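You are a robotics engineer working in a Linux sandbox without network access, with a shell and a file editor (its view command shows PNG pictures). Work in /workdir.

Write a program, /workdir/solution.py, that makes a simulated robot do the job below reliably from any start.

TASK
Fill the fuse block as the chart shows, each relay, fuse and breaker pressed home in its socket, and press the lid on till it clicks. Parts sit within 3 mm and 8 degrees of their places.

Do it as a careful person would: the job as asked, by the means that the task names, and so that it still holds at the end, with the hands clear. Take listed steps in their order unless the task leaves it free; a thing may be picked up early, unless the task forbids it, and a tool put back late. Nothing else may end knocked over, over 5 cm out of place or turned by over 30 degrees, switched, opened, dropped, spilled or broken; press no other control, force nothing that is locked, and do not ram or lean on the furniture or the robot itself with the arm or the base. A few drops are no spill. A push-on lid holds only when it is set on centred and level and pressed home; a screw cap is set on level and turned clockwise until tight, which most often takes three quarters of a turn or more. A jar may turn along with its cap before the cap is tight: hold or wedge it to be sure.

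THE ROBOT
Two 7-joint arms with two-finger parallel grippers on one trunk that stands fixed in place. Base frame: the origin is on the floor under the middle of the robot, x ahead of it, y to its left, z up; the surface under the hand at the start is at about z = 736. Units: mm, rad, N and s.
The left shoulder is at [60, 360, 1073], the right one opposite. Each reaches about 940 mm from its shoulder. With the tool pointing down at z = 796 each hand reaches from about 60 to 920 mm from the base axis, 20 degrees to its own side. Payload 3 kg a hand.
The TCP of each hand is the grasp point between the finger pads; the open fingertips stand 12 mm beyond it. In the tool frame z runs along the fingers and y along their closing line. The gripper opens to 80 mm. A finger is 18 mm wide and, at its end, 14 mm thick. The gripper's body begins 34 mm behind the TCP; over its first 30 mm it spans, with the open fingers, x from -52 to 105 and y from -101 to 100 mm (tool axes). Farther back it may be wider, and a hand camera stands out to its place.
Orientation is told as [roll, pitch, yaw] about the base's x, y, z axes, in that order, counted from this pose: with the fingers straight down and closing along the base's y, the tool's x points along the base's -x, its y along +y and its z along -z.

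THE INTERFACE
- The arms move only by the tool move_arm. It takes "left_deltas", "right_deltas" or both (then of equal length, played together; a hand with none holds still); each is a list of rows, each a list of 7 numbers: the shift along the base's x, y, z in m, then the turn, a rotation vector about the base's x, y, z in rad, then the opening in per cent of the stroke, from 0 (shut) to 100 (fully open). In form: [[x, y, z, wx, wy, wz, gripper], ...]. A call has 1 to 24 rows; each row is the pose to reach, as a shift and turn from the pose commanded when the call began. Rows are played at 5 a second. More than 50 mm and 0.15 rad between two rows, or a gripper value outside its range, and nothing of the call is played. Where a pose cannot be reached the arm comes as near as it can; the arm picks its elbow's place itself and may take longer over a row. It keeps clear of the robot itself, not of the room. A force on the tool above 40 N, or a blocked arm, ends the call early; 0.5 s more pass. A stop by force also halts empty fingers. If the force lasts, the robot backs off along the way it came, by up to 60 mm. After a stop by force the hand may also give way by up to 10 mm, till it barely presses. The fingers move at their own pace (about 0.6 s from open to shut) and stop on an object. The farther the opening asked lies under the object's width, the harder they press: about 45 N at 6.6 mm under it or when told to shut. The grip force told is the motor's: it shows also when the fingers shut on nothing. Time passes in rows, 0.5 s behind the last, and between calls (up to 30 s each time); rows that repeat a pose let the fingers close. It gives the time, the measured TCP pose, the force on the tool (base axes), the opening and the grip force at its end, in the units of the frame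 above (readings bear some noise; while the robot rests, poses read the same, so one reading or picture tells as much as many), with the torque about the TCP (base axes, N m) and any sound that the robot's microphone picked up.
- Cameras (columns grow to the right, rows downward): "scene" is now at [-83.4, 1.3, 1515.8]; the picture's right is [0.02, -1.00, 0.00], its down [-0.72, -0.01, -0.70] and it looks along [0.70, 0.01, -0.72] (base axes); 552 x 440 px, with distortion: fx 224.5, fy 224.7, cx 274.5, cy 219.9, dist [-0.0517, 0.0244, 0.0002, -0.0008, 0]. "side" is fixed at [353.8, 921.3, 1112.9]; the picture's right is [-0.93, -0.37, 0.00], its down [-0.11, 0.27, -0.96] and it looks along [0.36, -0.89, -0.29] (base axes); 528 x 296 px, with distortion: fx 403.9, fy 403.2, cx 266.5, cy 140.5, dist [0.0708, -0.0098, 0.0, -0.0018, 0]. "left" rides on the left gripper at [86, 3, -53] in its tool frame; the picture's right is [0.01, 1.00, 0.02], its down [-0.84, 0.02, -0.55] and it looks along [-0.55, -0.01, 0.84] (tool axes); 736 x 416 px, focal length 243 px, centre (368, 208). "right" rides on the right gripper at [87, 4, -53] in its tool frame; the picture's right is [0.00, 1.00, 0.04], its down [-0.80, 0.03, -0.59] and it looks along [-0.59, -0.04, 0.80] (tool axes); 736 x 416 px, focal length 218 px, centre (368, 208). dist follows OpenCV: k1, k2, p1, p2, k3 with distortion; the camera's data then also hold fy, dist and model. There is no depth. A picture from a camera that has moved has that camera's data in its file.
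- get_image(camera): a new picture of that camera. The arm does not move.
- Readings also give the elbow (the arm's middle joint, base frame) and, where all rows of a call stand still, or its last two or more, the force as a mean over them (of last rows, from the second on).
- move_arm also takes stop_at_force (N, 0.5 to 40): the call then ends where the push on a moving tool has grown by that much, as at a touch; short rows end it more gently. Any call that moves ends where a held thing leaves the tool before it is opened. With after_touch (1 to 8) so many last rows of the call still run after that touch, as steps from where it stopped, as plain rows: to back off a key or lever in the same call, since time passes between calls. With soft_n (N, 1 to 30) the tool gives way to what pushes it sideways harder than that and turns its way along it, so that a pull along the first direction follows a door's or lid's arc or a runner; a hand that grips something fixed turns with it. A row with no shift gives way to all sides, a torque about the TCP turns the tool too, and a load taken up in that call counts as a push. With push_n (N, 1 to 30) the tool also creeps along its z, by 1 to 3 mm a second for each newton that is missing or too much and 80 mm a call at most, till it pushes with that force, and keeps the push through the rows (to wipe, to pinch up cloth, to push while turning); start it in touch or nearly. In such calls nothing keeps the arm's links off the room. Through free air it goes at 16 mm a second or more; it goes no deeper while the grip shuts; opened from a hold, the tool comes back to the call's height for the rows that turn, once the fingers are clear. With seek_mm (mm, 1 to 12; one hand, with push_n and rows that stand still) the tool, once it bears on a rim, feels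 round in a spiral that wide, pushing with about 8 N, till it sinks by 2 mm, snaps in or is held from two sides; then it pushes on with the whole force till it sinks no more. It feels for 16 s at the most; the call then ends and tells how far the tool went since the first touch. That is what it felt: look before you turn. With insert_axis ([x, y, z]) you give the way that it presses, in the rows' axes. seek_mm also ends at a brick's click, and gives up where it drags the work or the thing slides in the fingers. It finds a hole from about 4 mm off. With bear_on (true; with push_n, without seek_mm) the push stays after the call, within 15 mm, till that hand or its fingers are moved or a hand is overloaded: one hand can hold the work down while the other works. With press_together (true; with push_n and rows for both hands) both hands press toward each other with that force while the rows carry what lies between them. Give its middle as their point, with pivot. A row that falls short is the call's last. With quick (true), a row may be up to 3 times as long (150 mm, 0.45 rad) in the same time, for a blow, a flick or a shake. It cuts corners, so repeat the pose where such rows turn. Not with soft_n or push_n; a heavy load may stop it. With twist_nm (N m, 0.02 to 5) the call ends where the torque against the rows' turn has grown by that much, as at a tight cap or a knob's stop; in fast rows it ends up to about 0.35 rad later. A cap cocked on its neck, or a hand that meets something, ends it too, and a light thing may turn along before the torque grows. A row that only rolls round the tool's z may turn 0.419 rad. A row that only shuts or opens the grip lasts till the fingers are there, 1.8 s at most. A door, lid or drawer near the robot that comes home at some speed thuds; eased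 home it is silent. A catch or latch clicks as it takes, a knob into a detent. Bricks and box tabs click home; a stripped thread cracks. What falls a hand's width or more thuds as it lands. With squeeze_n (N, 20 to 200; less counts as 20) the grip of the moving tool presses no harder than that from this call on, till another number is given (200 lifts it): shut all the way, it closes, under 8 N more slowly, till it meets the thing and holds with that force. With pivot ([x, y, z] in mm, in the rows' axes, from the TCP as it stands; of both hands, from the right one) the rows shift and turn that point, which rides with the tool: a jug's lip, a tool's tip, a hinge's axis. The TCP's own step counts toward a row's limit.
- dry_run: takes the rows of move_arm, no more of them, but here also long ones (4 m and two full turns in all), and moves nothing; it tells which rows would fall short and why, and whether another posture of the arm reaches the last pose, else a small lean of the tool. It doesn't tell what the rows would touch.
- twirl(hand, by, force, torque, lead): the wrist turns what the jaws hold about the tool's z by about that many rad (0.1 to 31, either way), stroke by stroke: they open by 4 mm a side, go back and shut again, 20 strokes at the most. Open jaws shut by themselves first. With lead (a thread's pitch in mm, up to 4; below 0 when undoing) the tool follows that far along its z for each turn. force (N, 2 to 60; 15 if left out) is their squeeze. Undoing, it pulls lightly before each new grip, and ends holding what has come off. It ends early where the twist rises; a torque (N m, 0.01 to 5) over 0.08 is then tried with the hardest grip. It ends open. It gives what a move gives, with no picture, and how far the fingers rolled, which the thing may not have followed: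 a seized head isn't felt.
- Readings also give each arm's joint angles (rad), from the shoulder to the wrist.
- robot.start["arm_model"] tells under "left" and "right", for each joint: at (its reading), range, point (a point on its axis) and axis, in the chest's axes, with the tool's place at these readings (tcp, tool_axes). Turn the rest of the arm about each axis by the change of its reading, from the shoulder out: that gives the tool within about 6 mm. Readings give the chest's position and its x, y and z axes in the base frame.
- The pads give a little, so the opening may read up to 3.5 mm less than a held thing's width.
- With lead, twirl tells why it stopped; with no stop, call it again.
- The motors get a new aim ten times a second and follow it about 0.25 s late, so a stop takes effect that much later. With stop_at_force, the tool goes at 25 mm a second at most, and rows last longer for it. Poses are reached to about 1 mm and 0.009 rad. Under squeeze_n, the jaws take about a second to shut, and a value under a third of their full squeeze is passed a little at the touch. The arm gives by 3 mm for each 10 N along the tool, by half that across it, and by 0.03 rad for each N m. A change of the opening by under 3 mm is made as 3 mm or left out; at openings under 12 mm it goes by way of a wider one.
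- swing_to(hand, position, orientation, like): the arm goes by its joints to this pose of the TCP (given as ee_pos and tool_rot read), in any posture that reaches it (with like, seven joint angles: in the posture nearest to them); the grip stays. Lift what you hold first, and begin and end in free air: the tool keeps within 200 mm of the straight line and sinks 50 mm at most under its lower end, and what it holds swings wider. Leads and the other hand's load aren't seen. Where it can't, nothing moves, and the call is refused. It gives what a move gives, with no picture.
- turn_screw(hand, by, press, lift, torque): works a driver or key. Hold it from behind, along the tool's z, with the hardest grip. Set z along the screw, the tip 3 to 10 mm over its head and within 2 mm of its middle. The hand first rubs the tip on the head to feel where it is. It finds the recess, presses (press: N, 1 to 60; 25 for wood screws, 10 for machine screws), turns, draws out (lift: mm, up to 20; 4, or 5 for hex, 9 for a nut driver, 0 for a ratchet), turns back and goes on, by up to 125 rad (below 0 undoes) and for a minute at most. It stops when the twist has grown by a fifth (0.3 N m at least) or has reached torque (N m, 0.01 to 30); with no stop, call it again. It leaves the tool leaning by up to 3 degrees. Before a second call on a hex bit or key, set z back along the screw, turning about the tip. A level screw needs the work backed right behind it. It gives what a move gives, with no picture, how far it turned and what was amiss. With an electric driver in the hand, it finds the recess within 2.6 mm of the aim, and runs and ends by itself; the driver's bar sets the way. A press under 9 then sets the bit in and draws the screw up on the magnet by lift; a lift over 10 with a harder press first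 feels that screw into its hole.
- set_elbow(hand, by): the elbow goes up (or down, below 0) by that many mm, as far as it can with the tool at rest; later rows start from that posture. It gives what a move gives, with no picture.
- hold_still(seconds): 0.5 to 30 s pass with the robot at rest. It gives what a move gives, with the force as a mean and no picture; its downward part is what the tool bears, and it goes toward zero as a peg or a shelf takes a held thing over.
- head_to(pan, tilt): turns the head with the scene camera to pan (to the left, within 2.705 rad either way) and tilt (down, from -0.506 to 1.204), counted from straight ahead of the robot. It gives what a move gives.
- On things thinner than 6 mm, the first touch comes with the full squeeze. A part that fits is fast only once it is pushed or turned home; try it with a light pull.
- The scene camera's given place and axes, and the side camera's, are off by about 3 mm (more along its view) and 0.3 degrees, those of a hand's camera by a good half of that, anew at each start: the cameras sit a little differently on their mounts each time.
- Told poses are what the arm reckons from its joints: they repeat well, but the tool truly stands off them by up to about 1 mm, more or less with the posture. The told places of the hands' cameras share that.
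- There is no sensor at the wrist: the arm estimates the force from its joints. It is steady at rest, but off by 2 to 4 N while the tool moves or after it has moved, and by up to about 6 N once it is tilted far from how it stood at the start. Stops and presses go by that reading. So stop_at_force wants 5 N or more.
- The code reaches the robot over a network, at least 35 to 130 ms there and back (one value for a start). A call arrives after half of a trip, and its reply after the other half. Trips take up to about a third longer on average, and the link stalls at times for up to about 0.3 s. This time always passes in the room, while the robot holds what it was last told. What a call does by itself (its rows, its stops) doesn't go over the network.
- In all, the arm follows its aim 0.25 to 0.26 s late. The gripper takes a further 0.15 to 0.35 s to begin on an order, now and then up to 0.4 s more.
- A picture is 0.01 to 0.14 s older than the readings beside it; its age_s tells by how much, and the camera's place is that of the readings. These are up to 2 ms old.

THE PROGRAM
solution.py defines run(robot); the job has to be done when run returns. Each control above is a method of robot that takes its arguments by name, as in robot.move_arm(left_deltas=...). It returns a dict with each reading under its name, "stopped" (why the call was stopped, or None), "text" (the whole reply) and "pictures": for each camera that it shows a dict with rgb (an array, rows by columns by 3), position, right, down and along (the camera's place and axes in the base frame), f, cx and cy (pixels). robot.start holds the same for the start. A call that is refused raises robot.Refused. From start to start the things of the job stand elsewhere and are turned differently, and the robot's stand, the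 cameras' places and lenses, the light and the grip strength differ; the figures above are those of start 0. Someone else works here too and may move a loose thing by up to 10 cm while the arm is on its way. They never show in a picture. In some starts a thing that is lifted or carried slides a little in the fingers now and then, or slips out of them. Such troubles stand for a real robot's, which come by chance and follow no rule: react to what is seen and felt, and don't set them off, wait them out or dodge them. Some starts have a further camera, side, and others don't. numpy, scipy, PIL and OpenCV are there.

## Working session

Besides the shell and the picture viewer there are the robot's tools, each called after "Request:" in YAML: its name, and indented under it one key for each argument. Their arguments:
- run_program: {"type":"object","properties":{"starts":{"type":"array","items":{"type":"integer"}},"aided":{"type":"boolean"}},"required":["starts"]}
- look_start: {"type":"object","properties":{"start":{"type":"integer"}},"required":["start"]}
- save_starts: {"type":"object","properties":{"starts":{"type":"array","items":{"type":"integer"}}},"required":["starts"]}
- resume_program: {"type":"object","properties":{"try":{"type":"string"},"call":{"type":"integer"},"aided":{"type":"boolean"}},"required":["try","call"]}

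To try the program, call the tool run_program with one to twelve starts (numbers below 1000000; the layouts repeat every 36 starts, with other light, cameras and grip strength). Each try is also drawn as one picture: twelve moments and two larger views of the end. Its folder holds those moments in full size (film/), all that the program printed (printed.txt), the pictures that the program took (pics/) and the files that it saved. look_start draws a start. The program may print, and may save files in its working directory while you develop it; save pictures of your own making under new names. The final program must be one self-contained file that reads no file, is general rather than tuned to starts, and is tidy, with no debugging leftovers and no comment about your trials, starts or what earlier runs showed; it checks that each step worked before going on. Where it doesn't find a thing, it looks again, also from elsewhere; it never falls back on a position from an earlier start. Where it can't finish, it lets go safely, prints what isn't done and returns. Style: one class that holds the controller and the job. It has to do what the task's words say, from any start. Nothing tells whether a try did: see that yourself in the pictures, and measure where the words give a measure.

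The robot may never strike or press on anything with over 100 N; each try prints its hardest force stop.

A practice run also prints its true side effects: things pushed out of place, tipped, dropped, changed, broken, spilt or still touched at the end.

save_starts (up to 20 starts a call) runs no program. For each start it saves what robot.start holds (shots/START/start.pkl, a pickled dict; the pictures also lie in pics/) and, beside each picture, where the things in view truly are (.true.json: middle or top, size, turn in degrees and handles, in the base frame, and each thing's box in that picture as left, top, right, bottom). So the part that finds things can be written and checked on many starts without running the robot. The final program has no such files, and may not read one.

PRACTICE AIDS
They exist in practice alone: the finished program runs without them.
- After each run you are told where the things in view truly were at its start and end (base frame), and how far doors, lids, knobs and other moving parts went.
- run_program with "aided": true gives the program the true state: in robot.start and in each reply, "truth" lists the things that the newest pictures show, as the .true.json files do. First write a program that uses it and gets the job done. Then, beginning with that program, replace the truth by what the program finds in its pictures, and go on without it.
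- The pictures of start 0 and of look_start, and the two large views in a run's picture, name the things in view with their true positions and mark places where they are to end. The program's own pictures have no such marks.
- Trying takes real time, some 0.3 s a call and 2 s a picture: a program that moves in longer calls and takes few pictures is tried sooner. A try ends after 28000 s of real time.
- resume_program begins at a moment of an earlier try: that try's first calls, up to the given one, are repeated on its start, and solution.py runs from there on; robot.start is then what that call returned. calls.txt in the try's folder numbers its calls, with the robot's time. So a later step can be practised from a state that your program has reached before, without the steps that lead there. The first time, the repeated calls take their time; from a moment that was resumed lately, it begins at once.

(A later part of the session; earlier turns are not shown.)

```bash
cd /workdir && wc -l src/*.py && cat src/00_head.py src/10_geom.py src/12_things.py
```

```text
   25 src/00_head.py
  114 src/10_geom.py
  107 src/12_things.py
  231 src/20_vision.py
   23 src/25_class.py
  153 src/30_motion.py
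  140 src/40_plan.py
  235 src/50_look.py
  167 src/60_act.py
   96 src/70_job.py
 1291 total
"""Fill a fuse block as its chart shows, then press the lid on.

The loose parts lie on their sides. One hand picks a part up by its edges and offers it to the
other, which takes it from the top and presses it into its socket until it snaps. Lengths are in
mm and angles in rad; a pose is a 4 x 4 matrix in the base frame.
"""
from itertools import product
from types import SimpleNamespace as Record

import cv2
import numpy as np
from scipy import ndimage
from scipy.optimize import least_squares, linear_sum_assignment
from scipy.spatial.transform import Rotation

HANDS = ("left", "right")
OTHER = {"left": "right", "right": "left"}
SIDE = {"left": 1, "right": -1}
DEG = np.pi / 180
UP = np.array([0.0, 0.0, 1.0])
TOOL_DOWN = np.diag([-1.0, 1.0, -1.0, 1.0])
STROKE = 80.0
FINGERTIP = 12.0
HOVER = 100.0
ROUGH_TABLE_HEIGHT = 738.0


def shift(x=0.0, y=0.0, z=0.0):
    """Translation; arrays give a stack of poses."""
    offset = np.stack(np.broadcast_arrays(x, y, z), -1)
    pose = np.tile(np.eye(4), offset.shape[:-1] + (1, 1))
    pose[..., :3, 3] = offset
    return pose


def turn(x=0.0, y=0.0, z=0.0):
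    """Rotation by a rotation vector; arrays give a stack of poses."""
    vector = np.stack(np.broadcast_arrays(x, y, z), -1)
    pose = np.tile(np.eye(4), vector.shape[:-1] + (1, 1))
    matrices = Rotation.from_rotvec(vector.reshape(-1, 3)).as_matrix()
    pose[..., :3, :3] = matrices.reshape(vector.shape + (3,))
    return pose


def facing(yaw=0.0, pitch=0.0):
    """The tool pointing down, pitched about its closing line and then turned about the vertical."""
    return turn(z=yaw) @ turn(y=pitch) @ TOOL_DOWN


def inverse(pose):
    return np.linalg.inv(pose)


def apply(pose, points):
    """Points (n, 3) of a pose's own frame, in the outer frame."""
    return points @ np.swapaxes(pose[..., :3, :3], -1, -2) + pose[..., None, :3, 3]


def place(pose):
    return pose[..., :3, 3]


def length(vectors):
    return np.linalg.norm(vectors, axis=-1)


def unit(vectors):
    return vectors / (length(vectors)[..., None] + 1e-12)


def rotation_between(start, goal):
    relative = goal[..., :3, :3] @ np.swapaxes(start[..., :3, :3], -1, -2)
    return Rotation.from_matrix(relative).as_rotvec()


def heading(vector):
    return np.arctan2(vector[..., 1], vector[..., 0])


def grid(*axes):
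    """All combinations of the axes' values, one flat array for each axis."""
    return [values.ravel() for values in np.meshgrid(*axes, indexing="ij")]


def stretch(scale):
    return np.diag([scale, scale, scale, 1.0])


def box(x, y, z):
    """The map of the cube from -1 to 1 onto a box. A side is a range, or half a centred size."""
    sides = np.array([side if np.ndim(side) else (-side, side) for side in (x, y, z)])
    return shift(*sides.mean(1)) @ np.diag([*np.ptp(sides, axis=1) / 2, 1])


def lowest(boxes):
    """Height of the lowest corner among some boxes."""
    return (boxes[..., 2, 3] - np.abs(boxes[..., 2, :3]).sum(-1)).min(-1)


def gap(first, second):
    """Distance between pairs of boxes along their best separating axis; below zero in overlap."""
    edges = np.concatenate([first[:, :3, :3], second[:, :3, :3]], 2)
    rows = np.swapaxes(edges, 1, 2)
    crossed = np.cross(rows[:, :3, None], rows[:, None, 3:]).reshape(-1, 9, 3)
    axes = unit(np.concatenate([rows, crossed + 1e-6], 1))
    apart = np.abs(axes @ (place(first) - place(second))[..., None])[..., 0]
    return (apart - np.abs(axes @ edges).sum(2)).max(1)


def clearance(bodies, obstacles, enough=30.0):
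    """Least distance from the obstacles for each of a stack of bodies, all made of boxes."""
    reach = np.abs(bodies[..., None, :3, :3]).sum(-1) + np.abs(obstacles[:, :3, :3]).sum(-1)
    gaps = (np.abs(place(bodies)[..., None, :] - place(obstacles)) - reach).max(-1)
    near = np.nonzero(gaps < enough)
    gaps[near] = gap(bodies[near[:-1]], obstacles[near[-1]])
    return gaps.min((-1, -2), initial=enough)


def hidden(eyes, points, boxes):
    """Whether any of the boxes stands in the line of sight from an eye to a point."""
    blocked = np.zeros(np.broadcast_shapes(eyes.shape, points.shape)[:-1], bool)
    for to_cube in inverse(boxes):
        start = apply(to_cube, eyes)
        way = apply(to_cube, points) - start + 1e-9
        enter = ((-np.sign(way) - start) / way).max(-1)
        leave = ((np.sign(way) - start) / way).min(-1)
        blocked |= np.maximum(enter, 0) < np.minimum(leave, 1)
    return blocked


def project(view, points):
    """Pixel coordinates of points; what lies behind the camera lands far outside."""
    local = (points - place(view.camera)) @ view.camera[:3, :3]
    return view.centre + view.focal * local[..., :2] / np.maximum(local[..., 2:], 1e-3)


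def sample(image, pixels, interpolation=cv2.INTER_LINEAR):
    """Values of an image at a two-dimensional array of pixel coordinates."""
    return cv2.remap(image, pixels.astype(np.float32), None, interpolation)


# What the job's things look like at nominal size; their true size is measured from the block.
BLACK, GREY, COLOURED = range(3)
BLOCK_HEIGHT = 42.0
BLOCK_BOXES = np.array([  # housing, ears, bolt heads and the two cable glands
    box(73, 103, (0, BLOCK_HEIGHT)), box(14, 126, (0, 5)), box(7, 122, (0, 10)),
    box((0, 92), (60, 80), (0, 26)), box((0, 100), (-64, -38), (0, 29))])
HOLDER_BOXES = {"left": box(43, 94, (0, 18)), "right": box(39, 94, (0, 18))}
LID_BOXES = np.array([box(72.5, 102.5, 21.2), box(6.6, 34, (21.2, 34.5))])
LID_OVERLAP = 8.6
CHART_HEIGHT = 252.0
CHART_ZOOM = 1.555
SOCKETS = [("large relay", x, 74.0) for x in (44.0, 0.0, -44.0)] + [
    (style, x, y) for style, y in (("small relay", 26.0), ("fuse", -28.0), ("fuse", -76.0))
    for x in (46.5, 15.5, -15.5, -46.5)]
# Half sizes of a socket's printed outline, of its cell on the chart and of the frame round a slot.
STYLES = {
    "large relay": Record(outline=(16, 16), cell=(25, 25), frame=(1.6, 3.5), slot=(8.0, 7.75)),
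    "small relay": Record(outline=(10, 13), cell=(17.5, 22), frame=(1.6, 2.35), slot=(4.05, 4.45)),
    "fuse": Record(outline=(13, 17.9), cell=(13.5, 30), frame=(1.45, 4.9), slot=(0.0, 8.35)),
}
# Socket style, paint, size of the body and size of a pin.
PARTS = {
    "large relay": ("large relay", BLACK, (27.6, 27.6, 24.8), (1.0, 5.8, 10.3)),
    "small relay": ("small relay", GREY, (14.6, 22.5, 24.8), (1.0, 3.3, 9.8)),
    "breaker": ("fuse", GREY, (10.0, 29.0, 26.5), (1.0, 8.5, 12.7)),
    "fuse": ("fuse", COLOURED, (7.5, 29.0, 21.5), (1.0, 8.4, 12.7)),
}


def make_shape(boxes, paint, spacing, **details):
    """A body with further boxes on it, and sample points along their edges and inside them."""
    edges, inner = [], []
    for index, solid in enumerate(boxes):
        half = np.diag(solid)[:3]
        for axis, first, second in product(range(3), (-1, 1), (-1, 1)):
            along, one, two = np.roll(np.eye(3), -axis, 0) * [[1], [first], [second]]
            count = round(2 * half[axis] / spacing + 0.2)
            edges += [(place(solid) + half * (one + two + along * ((2 * step + 1) / count - 1)),
                       along * 2 * half[axis] / count, one, two, index) for step in range(count)]
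        spread = [(0, 0, -0.5), (0, 0, 0.2)] if index else list(product((-0.6, 0.6), repeat=3))
        inner += list(apply(solid, np.array(spread)))
    points, steps, one, two, index = map(np.array, zip(*edges))
    return Record(boxes=np.array(boxes), half=np.diag(boxes[0])[:3], paint=paint, steps=steps,
                  points=np.vstack([points, inner]), faces=(one, two),
                  on_body=np.r_[index == 0, np.arange(len(inner)) < 8], **details)


def make_part(name, scale):
    """A part upright round the middle of its body.

    From above it is gripped at the yaw that leaves the fingers room between its neighbours.
    """
    style, paint, body, pin = PARTS[name]
    slots = sorted(set(product(*[(-offset, offset) for offset in STYLES[style].slot])))
    boxes = [box(*np.divide(body, 2))] + [
        shift(x, y, -(body[2] + pin[2]) / 2) @ box(*np.divide(pin, 2)) for x, y in slots]
    boxes = stretch(scale) @ boxes
    return make_shape(boxes, paint, 6, name=name, handle=boxes[0], travel=scale * pin[2],
                      grip_yaw=np.pi / 2 * (style == "fuse"))


def make_lid(scale):
    boxes = stretch(scale) @ LID_BOXES
    return make_shape(boxes, BLACK, 22, name="lid", handle=boxes[1], travel=scale * LID_OVERLAP,
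                      grip_yaw=np.pi / 2)


def make_chart(scale):
    cells = [shift(CHART_ZOOM * x, CHART_ZOOM * y) @ box(*STYLES[style].cell, (0.1, 0.3))
             for style, x, y in SOCKETS]
    return make_shape(stretch(scale) @ [box(141, 196, (-2, 0)), *cells], None, 40, scale=scale)


def top_grips(shape, pitches):
    """Tool poses in a thing's frame from which it can be pressed home, the best first."""
    top, height = shape.handle[2, 3] + shape.handle[2, 2], 2 * shape.handle[2, 2]
    pitch, depth, flip = grid(pitches, (min(14, height - 1.5), 9), (0, np.pi))
    tips = FINGERTIP * np.cos(pitch) + 9 * np.abs(np.sin(pitch))
    return shift(z=top - depth + tips) @ facing(shape.grip_yaw + flip, pitch)


def side_grips(shape):
    """Tool poses in a part's frame that leave its top free for the other hand."""
    pitch, yaw = grid(np.array([-100, -110, -120]) * DEG, np.arange(4) * np.pi / 2)
    return shift(z=0.5 + 4 * np.abs(np.sin(yaw)) - shape.half[2]) @ facing(shape.grip_yaw + yaw, pitch)


def carrying_grips(shape):
    """All tool poses in a thing's frame from which it can be moved."""
    if shape.name == "lid":
        return top_grips(shape, np.arange(-30, 41, 10) * DEG)
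    z, pitch, yaw = grid((0, 7, -7), np.arange(-180, 180, 10) * DEG, np.arange(4) * np.pi / 2)
    return shift(z=z) @ facing(yaw, pitch)


def grip_width(shape, grips):
    return 2 * np.abs(grips[..., :3, 1]) @ np.diag(shape.handle)[:3]


def boxes_of(things):
    return np.reshape([solid for thing in things for solid in thing.pose @ thing.shape.boxes],
                      (-1, 4, 4))


WORK_AREA = box(375, 600, (-1, 0))
```

```bash
cd /workdir && cat src/20_vision.py src/25_class.py src/30_motion.py
```

```text
# ---------------------------------------------------------------------- finding the block's print

def beyond(x, y, half):
    """How far points lie outside a rectangle round the origin; below zero inside it."""
    return np.maximum(np.abs(x) - half[0], np.abs(y) - half[1])


def socket_print(style, x, y, line):
    to_frame = np.abs(beyond(np.abs(x) - style.slot[0], np.abs(y) - style.slot[1], style.frame))
    to_line = np.minimum(np.abs(beyond(x, y, style.outline)), to_frame + 0.8 * line)
    return np.float32(np.exp(-0.5 * (to_line / line) ** 2))


def lattice(half_x, half_y, pitch):
    """Coordinates of a raster round the origin, with x along its rows."""
    rows, columns = int(half_x / pitch), int(half_y / pitch)
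    return np.mgrid[-rows:rows + 1, -columns:columns + 1] * pitch


def flatten(view, image, plane, x, y):
    """What an image shows at a raster of points on a plane."""
    return sample(image, project(view, apply(plane, np.stack([x, y, 0 * x], -1))))


def match_pattern(flat, pattern, plane, pitch, yaws, scales):
    """The best correlation of a turned and scaled pattern with a raster on a plane."""
    size = np.array(pattern.shape)
    matches = []
    for yaw, scale in product(yaws, scales):
        rotation = turn(z=yaw)[:2, :2]
        half = (np.abs(rotation) @ size * scale / 2).astype(int)
        offsets = np.moveaxis(lattice(*half, 1), 0, -1) @ rotation / scale
        template = sample(np.float32(pattern - pattern.mean()), (offsets + size // 2)[..., ::-1])
        scores = cv2.matchTemplate(flat, template, cv2.TM_CCOEFF_NORMED)
        peak = np.unravel_index(scores.argmax(), scores.shape) + half - np.array(flat.shape) // 2
        matches.append(Record(score=scores.max(), scale=scale,
                              pose=plane @ shift(*peak * pitch) @ turn(z=yaw)))
    return best_of(matches)


def find_print(view):
    """The rough pose and scale of the block's top in one view."""
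    pitch = 1.5
    plane = shift(670, 0, ROUGH_TABLE_HEIGHT + BLOCK_HEIGHT)
    flat = flatten(view, view.grey, plane, *lattice(250, 520, pitch))
    lines = np.minimum(cv2.morphologyEx(np.log(flat + 20), cv2.MORPH_TOPHAT, np.ones((5, 5))), 0.4)
    x, y = lattice(66, 97, pitch)
    pattern = sum(socket_print(STYLES[style], x - a, y - b, 1.4) for style, a, b in SOCKETS)
    return match_pattern(lines, pattern, plane, pitch,
                         np.arange(-30, 31, 3) * DEG, np.arange(0.82, 1.19, 0.03))


def sight_sockets(view, block, scale):
    """The sockets that a view shows near where they are expected: nominal places and pixels."""
    pitch, slack = 1 / 3, 21
    places, pixels = [], []
    for style, x, y in SOCKETS:
        half = np.ceil(STYLES[style].outline) + 2.1
        plane = block @ stretch(scale) @ shift(x, y)
        flat = flatten(view, view.grey, plane, *lattice(*half + slack * pitch, pitch))
        template = socket_print(STYLES[style], *lattice(*half, pitch), 0.6)
        scores = cv2.matchTemplate(flat, template, cv2.TM_CCOEFF_NORMED)
        if scores.max() > 0.55:
            peak = ndimage.center_of_mass(np.maximum(scores - 0.85 * scores.max(), 0))
            places.append((x, y, 0))
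            pixels.append(project(view, place(plane @ shift(*np.subtract(peak, slack) * pitch))))
    return np.reshape(places, (-1, 3)), np.reshape(pixels, (-1, 2))


# ---------------------------------------------------------------------- fitting shapes to views

# The moves that a fit may try, one to a row: a shift and a turn in the base's axes.
FREE = np.diag([1.5, 1.5, 1.5, 0.1, 0.1, 0.1])
LEVEL = FREE[[0, 1, 5]]
# Upright, on the broad side, on the narrow side and on the head.
ATTITUDES = turn(x=[0, 0, np.pi / 2, np.pi], y=[0, np.pi / 2, 0, 0])


def best_of(matches):
    return max(matches, key=lambda match: match.score)


def develop(view, neutral):
    """Add maps of colour, paint and edge direction to a view, given the colour of a mid grey."""
    red, green, blue = cv2.split(cv2.GaussianBlur(np.float32(view.rgb / neutral), (0, 0), 0.7))
    light, brightest = (red + green + blue) / 3, np.maximum(np.maximum(red, green), blue)
    opposed = np.dstack([0.6 * light, red - (green + blue) / 2, 0.87 * (green - blue)])
    tint = opposed[..., 1:] / (brightest[..., None] + 0.15)
    unprinted = cv2.morphologyEx(light, cv2.MORPH_OPEN, np.ones((7, 7)))
    view.colour = np.dstack([tint, 0.2 * np.log(unprinted + 0.15)])
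    vivid = length(tint)
    plain = np.clip(2 - 2.4 * vivid / np.clip(np.percentile(vivid, 75), 0.2, 0.55), 0, 1)
    dark = np.clip(4 - 5.5 * brightest, 0, 1)
    view.paints = [dark, plain * (1 - dark), np.clip(5 * vivid - 1.5, 0, 1)]
    across, down = (cv2.Scharr(opposed, -1, *order) / 32 for order in ((1, 0), (0, 1)))
    strongest = cv2.dilate((across ** 2 + down ** 2).sum(2), np.ones((3, 3)))
    doubled_angle = np.dstack([(across ** 2 - down ** 2).sum(2), 2 * (across * down).sum(2)])
    edges = doubled_angle / (strongest[..., None] + 0.02 ** 2)
    view.edges = [cv2.GaussianBlur(edges, (0, 0), blur) * blur for blur in (3.0, 1.4)] + [edges]


def agreement(shape, poses, views, sharpness=2):
    """How well a shape at each of a stack of poses explains the views, from about 0 to 1."""
    count = len(shape.steps)
    body = shape.on_body[:count]
    total = 0
    for view in views:
        to_camera = np.float32(inverse(view.camera) @ poses)
        eyes = -place(to_camera)[:, None] @ to_camera[:, :3, :3]
        local = apply(to_camera, np.float32(shape.points))
        rays = local[..., :2] / np.maximum(local[..., 2:], 1)
        pixels = np.float32(view.centre) + np.float32(view.focal) * rays
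        shown = np.ones(rays.shape[:2], bool)
        shown[:, ~shape.on_body] = ~hidden(eyes, shape.points[~shape.on_body], shape.boxes[:1])

        steps = np.float32(shape.steps) @ np.swapaxes(to_camera[:, :3, :3], 1, 2)
        u, v = np.moveaxis(steps[..., :2] - rays[:, :count] * steps[..., 2:], -1, 0)
        size = np.hypot(u, v) + 1e-6
        cosine, sine = np.moveaxis(sample(view.edges[sharpness], pixels[:, :count]), -1, 0)
        edge = (cosine * (v * v - u * u) - 2 * sine * u * v) / size ** 2
        one, two = (eyes[:, 0] @ normal.T > (normal * shape.points[:count]).sum(1)
                    for normal in shape.faces)
        outline, crease = one ^ two, one & two & body
        weight = size * shown[:, :count] * (outline * np.where(body, 1, 0.5) + 0.2 * crease)
        total += (edge * weight).sum(1) / weight.sum(1)

        if shape.paint is not None:
            paint = sample(view.paints[shape.paint], pixels[:, count:])[:, :8]
            metal, pins = sample(view.paints[GREY], pixels[:, count:])[:, 8:], shown[:, count + 8:]
            total += 0.4 * (paint.mean(1) - 1) + 0.15 * (metal * pins).sum(1) / (pins.sum(1) + 1)
    return total / len(views)


def polish(shape, poses, views, freedom, rounds):
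    """Improve each of a few poses by ever smaller trial moves."""
    chance = np.random.default_rng(0)
    for size, sharpness in rounds:
        moves = size * chance.normal(size=(8 * len(freedom), len(freedom))) @ freedom
        moves[0] = 0
        trials = turn(*moves[:, 3:].T * 20 / length(shape.half)) @ poses[:, None]
        trials[..., :3, 3] = place(poses)[:, None] + moves[:, :3]
        scores = agreement(shape, trials.reshape(-1, 4, 4), views, sharpness)
        scores = scores.reshape(len(poses), -1)
        poses = trials[np.arange(len(poses)), scores.argmax(1)]
    order = np.argsort(-scores.max(1))
    return poses[order], scores.max()


def fit(shape, guesses, views, freedom):
    """The best match of a shape near any of a stack of poses."""
    guesses = guesses.reshape(-1, 4, 4)
    batches = np.array_split(guesses, len(guesses) // 1000 + 1)
    scores = np.concatenate([agreement(shape, batch, views, 0) for batch in batches])
    poses = guesses[np.argsort(-scores)[:200]]
    bodies = poses @ shape.boxes[0]
    alike = length(bodies[:, None] - bodies).max(-1) < 6
    poses = poses[~np.tril(alike, -1).any(1)][:20]
    poses, _ = polish(shape, poses, views, freedom, [(1.5, 1), (1, 1), (0.6, 1), (0.3, 2)])
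    poses, score = polish(shape, poses[:4], views, freedom, [(0.5 * 0.72 ** n, 2) for n in range(7)])
    return Record(shape=shape, pose=poses[0], score=score)


def find_chart(views, ground):
    """The pose and scale of the chart's face, which leans back from the table behind the block."""
    pitch = 4
    x, y = lattice(135, 190, pitch)
    pattern = -sum(beyond(x - CHART_ZOOM * a, y - CHART_ZOOM * b, STYLES[style].cell) < 0
                   for style, a, b in SOCKETS)
    guesses = []
    for view, yaw in product(views, np.arange(-32, 33, 4) * DEG):
        plane = ground @ shift(320, 0, CHART_HEIGHT / 2) @ turn(z=yaw) @ turn(y=-60 * DEG)
        flat = flatten(view, np.float32(view.rgb.min(2)), plane, *lattice(350, 700, pitch))
        guess = match_pattern(flat, pattern, plane, pitch, [0], np.geomspace(0.6, 1.8, 45))
        eye, ray = place(view.camera), place(guess.pose) - place(view.camera)
        to_table = (eye[2] - ground[2, 3]) / (guess.scale * CHART_HEIGHT / 2 - ray[2])
        guess.pose[:3, 3], guess.scale = eye + to_table * ray, to_table * guess.scale
        guesses.append(guess)
    guess = best_of(guesses)
    x, y, yaw = grid(np.arange(-24, 25, 8), np.arange(-16, 17, 8), np.arange(-6, 7, 3) * DEG)
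    matches = []
    for scale in guess.scale * np.linspace(0.95, 1.05, 7):
        poses = turn(z=yaw) @ guess.pose
        poses[:, :3, 3] = place(shift(x, y, (scale - guess.scale) * CHART_HEIGHT / 2) @ guess.pose)
        matches.append(fit(make_chart(scale), poses, views, 2 * LEVEL))
    return best_of(matches)


def resting_poses(shape, spot, reach, pitch, attitudes):
    """Poses in which a shape may rest on a level surface near a spot on it."""
    steps = np.arange(-reach, reach + 1, pitch)
    x, y, yaw = grid(steps, steps, np.arange(0, 2 * np.pi, 1.3 * pitch / length(shape.half)))
    around = (shift(*spot) @ shift(x, y) @ turn(z=yaw))[np.hypot(x, y) < 1.15 * reach]
    return around[:, None] @ shift(z=-lowest(attitudes[:, None] @ shape.boxes)) @ attitudes


def clarity(view, points, solids):
    """How much of a view a level patch at each point fills: nothing where it is out of sight."""
    pixels = project(view, points)
    toward = place(view.camera) - points
    share = toward[..., 2] * (250 / length(toward)) ** 3 / 250
    seen = (pixels > 8).all(-1) & (pixels < view.limit).all(-1) & (share > 0.15)
    seen[seen] = ~hidden(place(view.camera)[None], points[seen], solids)
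    return share * seen


def top_points(solid, pitch):
    """A raster of points on the top of a box, away from its edges."""
    half = length(solid[:3, :2].T)
    x, y = lattice(*half - 5, pitch)
    return apply(solid, np.stack([x / half[0], y / half[1], np.ones(x.shape)], -1))


def oddness(views, points, solids):
    """For a raster of points, the share of the views in which each differs from most others."""
    odd, total = np.zeros(points.shape[:2]), 0.05
    for view in views:
        weight = clarity(view, points, solids)
        if np.count_nonzero(weight) > 150:
            colours = sample(view.colour, project(view, points))
            usual = np.median(colours[weight > 0], 0)
            odd += weight * (length(colours - usual) > 0.05 + 0.22 * length(usual[:2]))
            total += weight
    return odd / total


def tint_at(views, points):
    """The typical tint at some points: a vector whose direction is the hue."""
    return np.median([sample(view.colour, project(view, points[None]))[0, :, :2]
                      for view in views], (0, 1))


class FuseBlockJob:
    """The robot's controller and the job. A step that goes wrong raises a RuntimeError."""

    def __init__(self, robot):
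        self.robot = robot
        self.state = robot.start
        self.arms = robot.start["arm_model"]
        self.chest = shift(*robot.start["chest position"])
        self.chest[:3, :3] = np.transpose(robot.start["chest axes"])
        self.asked_opening = dict.fromkeys(HANDS, STROKE)
        self.held = dict.fromkeys(HANDS)
        self.arm_offset = {hand: np.zeros(3) for hand in HANDS}
        self.mount_error = {hand: np.eye(4) for hand in HANDS}
        self.neutral = {}
        self.first_views = [self.make_view(hand, robot.start["pictures"][hand]) for hand in HANDS]
        self.mount = {view.hand: inverse(self.pose(view.hand)) @ view.camera
                      for view in self.first_views}
        self.ground, self.scale = shift(z=ROUGH_TABLE_HEIGHT), 1.0
        self.fixtures = np.empty((0, 4, 4))
        self.surfaces, self.sockets, self.parts, self.lids, self.setbacks = [], [], [], [], []
        self.chance = np.random.default_rng(0)

    # ------------------------------------------------------------------ kinematics

    def pose(self, hand):
        """The tool's measured pose, corrected for the offset between the arms."""
        attitude = np.eye(4)
        attitude[:3, :3] = Rotation.from_euler("xyz", self.state[hand + "_tool_rot"]).as_matrix()
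        return shift(*(self.state[hand + "_ee_pos"] + self.arm_offset[hand])) @ attitude @ TOOL_DOWN

    def joints(self, hand):
        return np.array(self.state[hand + "_joint angles"])

    def opening(self, hand):
        return self.state[hand + "_opening"]

    def shoulder(self, hand):
        return apply(self.chest, np.array(self.arms[hand]["point"]))[0]

    def forward(self, hand, joints):
        """Tool poses, joint axes and joint points for a stack of joint angles."""
        arm = self.arms[hand]
        frame = np.tile(self.chest, (len(joints), 1, 1))
        axes, points = [], []
        for axis, point, angle in zip(arm["axis"], np.array(arm["point"]), (joints - arm["at"]).T):
            axes.append(frame[:, :3, :3] @ axis)
            points.append(frame[:, :3, :3] @ point + place(frame))
            step = turn(*np.outer(axis, angle))
            step[:, :3, 3] = point - step[:, :3, :3] @ point
            frame = frame @ step
        tool = shift(*arm["tcp"])
        tool[:3, :3] = np.transpose(arm["tool_axes"])
        return frame @ tool, np.stack(axes, 1), np.stack(points, 1)

    def solve(self, hand, goals, seeds=None, margin=0.12):
        """Elbow-up joint angles for a stack of poses, and which of them are reached."""
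        low, high = np.transpose(self.arms[hand]["range"]) + [[margin], [-margin]]
        low[3] = 0.55 + margin
        low[2], high[2] = -0.9, 0.9
        if seeds is None:
            bearing = heading(place(goals) - self.shoulder(hand))
            yaw = np.arctan2(-goals[:, 0, 1] - goals[:, 1, 0], goals[:, 1, 1] - goals[:, 0, 0])
            gap = (low[6] + high[6]) / 2 - np.pi
            joints = np.tile([0.0, 0.3, 0.0, 1.9, 0.0, 0.9, 0.0], (len(goals), 1))
            joints[:, 0] = -SIDE[hand] * bearing
            joints[:, 6] = (SIDE[hand] * (yaw - bearing) - gap) % (2 * np.pi) + gap
        else:
            joints = np.broadcast_to(seeds, (len(goals), 7))
        for step in range(30):
            poses, axes, points = self.forward(hand, joints)
            error = np.hstack([(place(goals) - place(poses)) / 300, rotation_between(poses, goals)])
            reached = np.abs(error).max(1) < 1e-3
            settling = seeds is None and step < 12
            if reached.all() and not settling:
                break
            levers = np.cross(axes, place(poses)[:, None] - points) / 300
            columns = np.concatenate([levers, axes], 2)
            pull = joints * [0, 0, -0.4 * settling, 0, 0, 0, 0]
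            free = np.ones(joints.shape, bool)
            for _ in range(2):
                active = columns * free[..., None]
                jacobian = np.swapaxes(active, 1, 2)
                rest = error[..., None] - jacobian @ pull[..., None]
                weights = np.linalg.solve(jacobian @ active + 3e-4 * np.eye(6), rest)
                change = pull + (active @ weights)[..., 0]
                free = ~((joints >= high) & (change > 0) | (joints <= low) & (change < 0))
            change /= np.maximum(1, np.abs(change).max(1, keepdims=True) / 0.4)
            joints = np.clip(joints + change, low, high)
        return joints, reached

    # ------------------------------------------------------------------ motion

    def move(self, hand, goal=None, opening=None, step=45.0, rest=0, **options):
        """Go straight to a pose, so many mm a row. Returns whether nothing stopped the move."""
        if opening is not None:
            self.asked_opening[hand] = float(np.clip(opening, 0, STROKE))
        while True:
            start = self.pose(hand)
            end = start if goal is None else goal
            way, twist = place(end) - place(start), rotation_between(start, end)
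            count = int(max(length(way) / step, length(twist) / 0.14)) + 1
            shares = [*np.arange(1, count + 1) / count, *[1.0] * rest]
            percent = 100 * self.asked_opening[hand] / STROKE
            rows = [np.r_[way * share / 1000, twist * share, percent].tolist() for share in shares]
            self.state = self.robot.move_arm(**{hand + "_deltas": rows[:24]}, **options)
            if self.state["stopped"] or any("out of reach" in key for key in self.state):
                return False
            if count <= 24:
                return True

    def swing(self, hand, goal, joints):
        """Go by the joints to a pose in the given posture."""
        angles = Rotation.from_matrix((goal @ TOOL_DOWN)[:3, :3]).as_euler("xyz")
        try:
            self.state = self.robot.swing_to(
                hand=hand, position=(place(goal) - self.arm_offset[hand]).tolist(),
                orientation=angles.tolist(), like=joints.tolist())
        except self.robot.Refused:
            return False
        return not self.state["stopped"]

    def travel(self, hand, goal, joints):
        """Swing to a pose: directly if that way is free, else drawn in and high over the table."""
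        start = self.joints(hand)
        path = self.forward(hand, np.linspace(start, joints, 40))[0]
        boxes = path[:, None] @ self.body(hand)
        room = np.minimum(clearance(boxes, self.obstacles(hand)), lowest(boxes) - self.ground[2, 3])
        if room.min() >= min(12, room[0] - 2, room[-1] - 2) and self.swing(hand, goal, joints):
            return
        for end in (self.joints(hand), joints):
            self.check_grip(hand)
            drawn_in = np.array([end[0], 0, 0, 2.3, 0, 0.84, end[6]])
            self.swing(hand, self.forward(hand, drawn_in[None])[0][0], drawn_in)
        self.check_grip(hand)
        arrived = self.swing(hand, goal, joints)
        self.check_grip(hand)
        if not arrived:
            raise RuntimeError(f"the {hand} hand did not get through")

    def go(self, hand, goals, costs):
        """Travel to the cheapest of some poses in free air."""
        way = self.choose(hand, goals, costs, self.body(hand), self.obstacles(hand), 20, np.eye(4))
        if not way:
            raise RuntimeError(f"the {hand} hand has no free pose")
        self.travel(hand, way.goal, way.joints)

    def park(self, hand):
        goal = shift(380, SIDE[hand] * 430, 980) @ TOOL_DOWN
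        if length(place(self.pose(hand)) - place(goal)) > 10:
            self.travel(hand, goal, self.solve(hand, goal[None])[0][0])

    def nearest_hands(self, point):
        return sorted(HANDS, key=lambda hand: length(self.shoulder(hand) - point))

    def take_turn(self, point):
        """The hand nearest to a point; the other one gets out of its way."""
        hand, other = self.nearest_hands(point)
        self.park(other)
        return hand

    def rise(self, hand, height=HOVER):
        self.move(hand, shift(z=height) @ self.pose(hand))

    def check_grip(self, hand):
        """Raise if what the hand held has left its fingers, and note where to look for it."""
        held = self.held[hand]
        if held and self.opening(hand) < held.width - 5:
            self.held[hand] = None
            self.leave(held.shape, shift(*place(self.pose(hand))[:2], self.ground[2, 3] + 15))
            raise RuntimeError(f"the {held.shape.name} slipped out of the {hand} hand")

    def leave(self, shape, pose):
        things = self.lids if shape.name == "lid" else self.parts
        things.append(Record(shape=shape, pose=pose))
```

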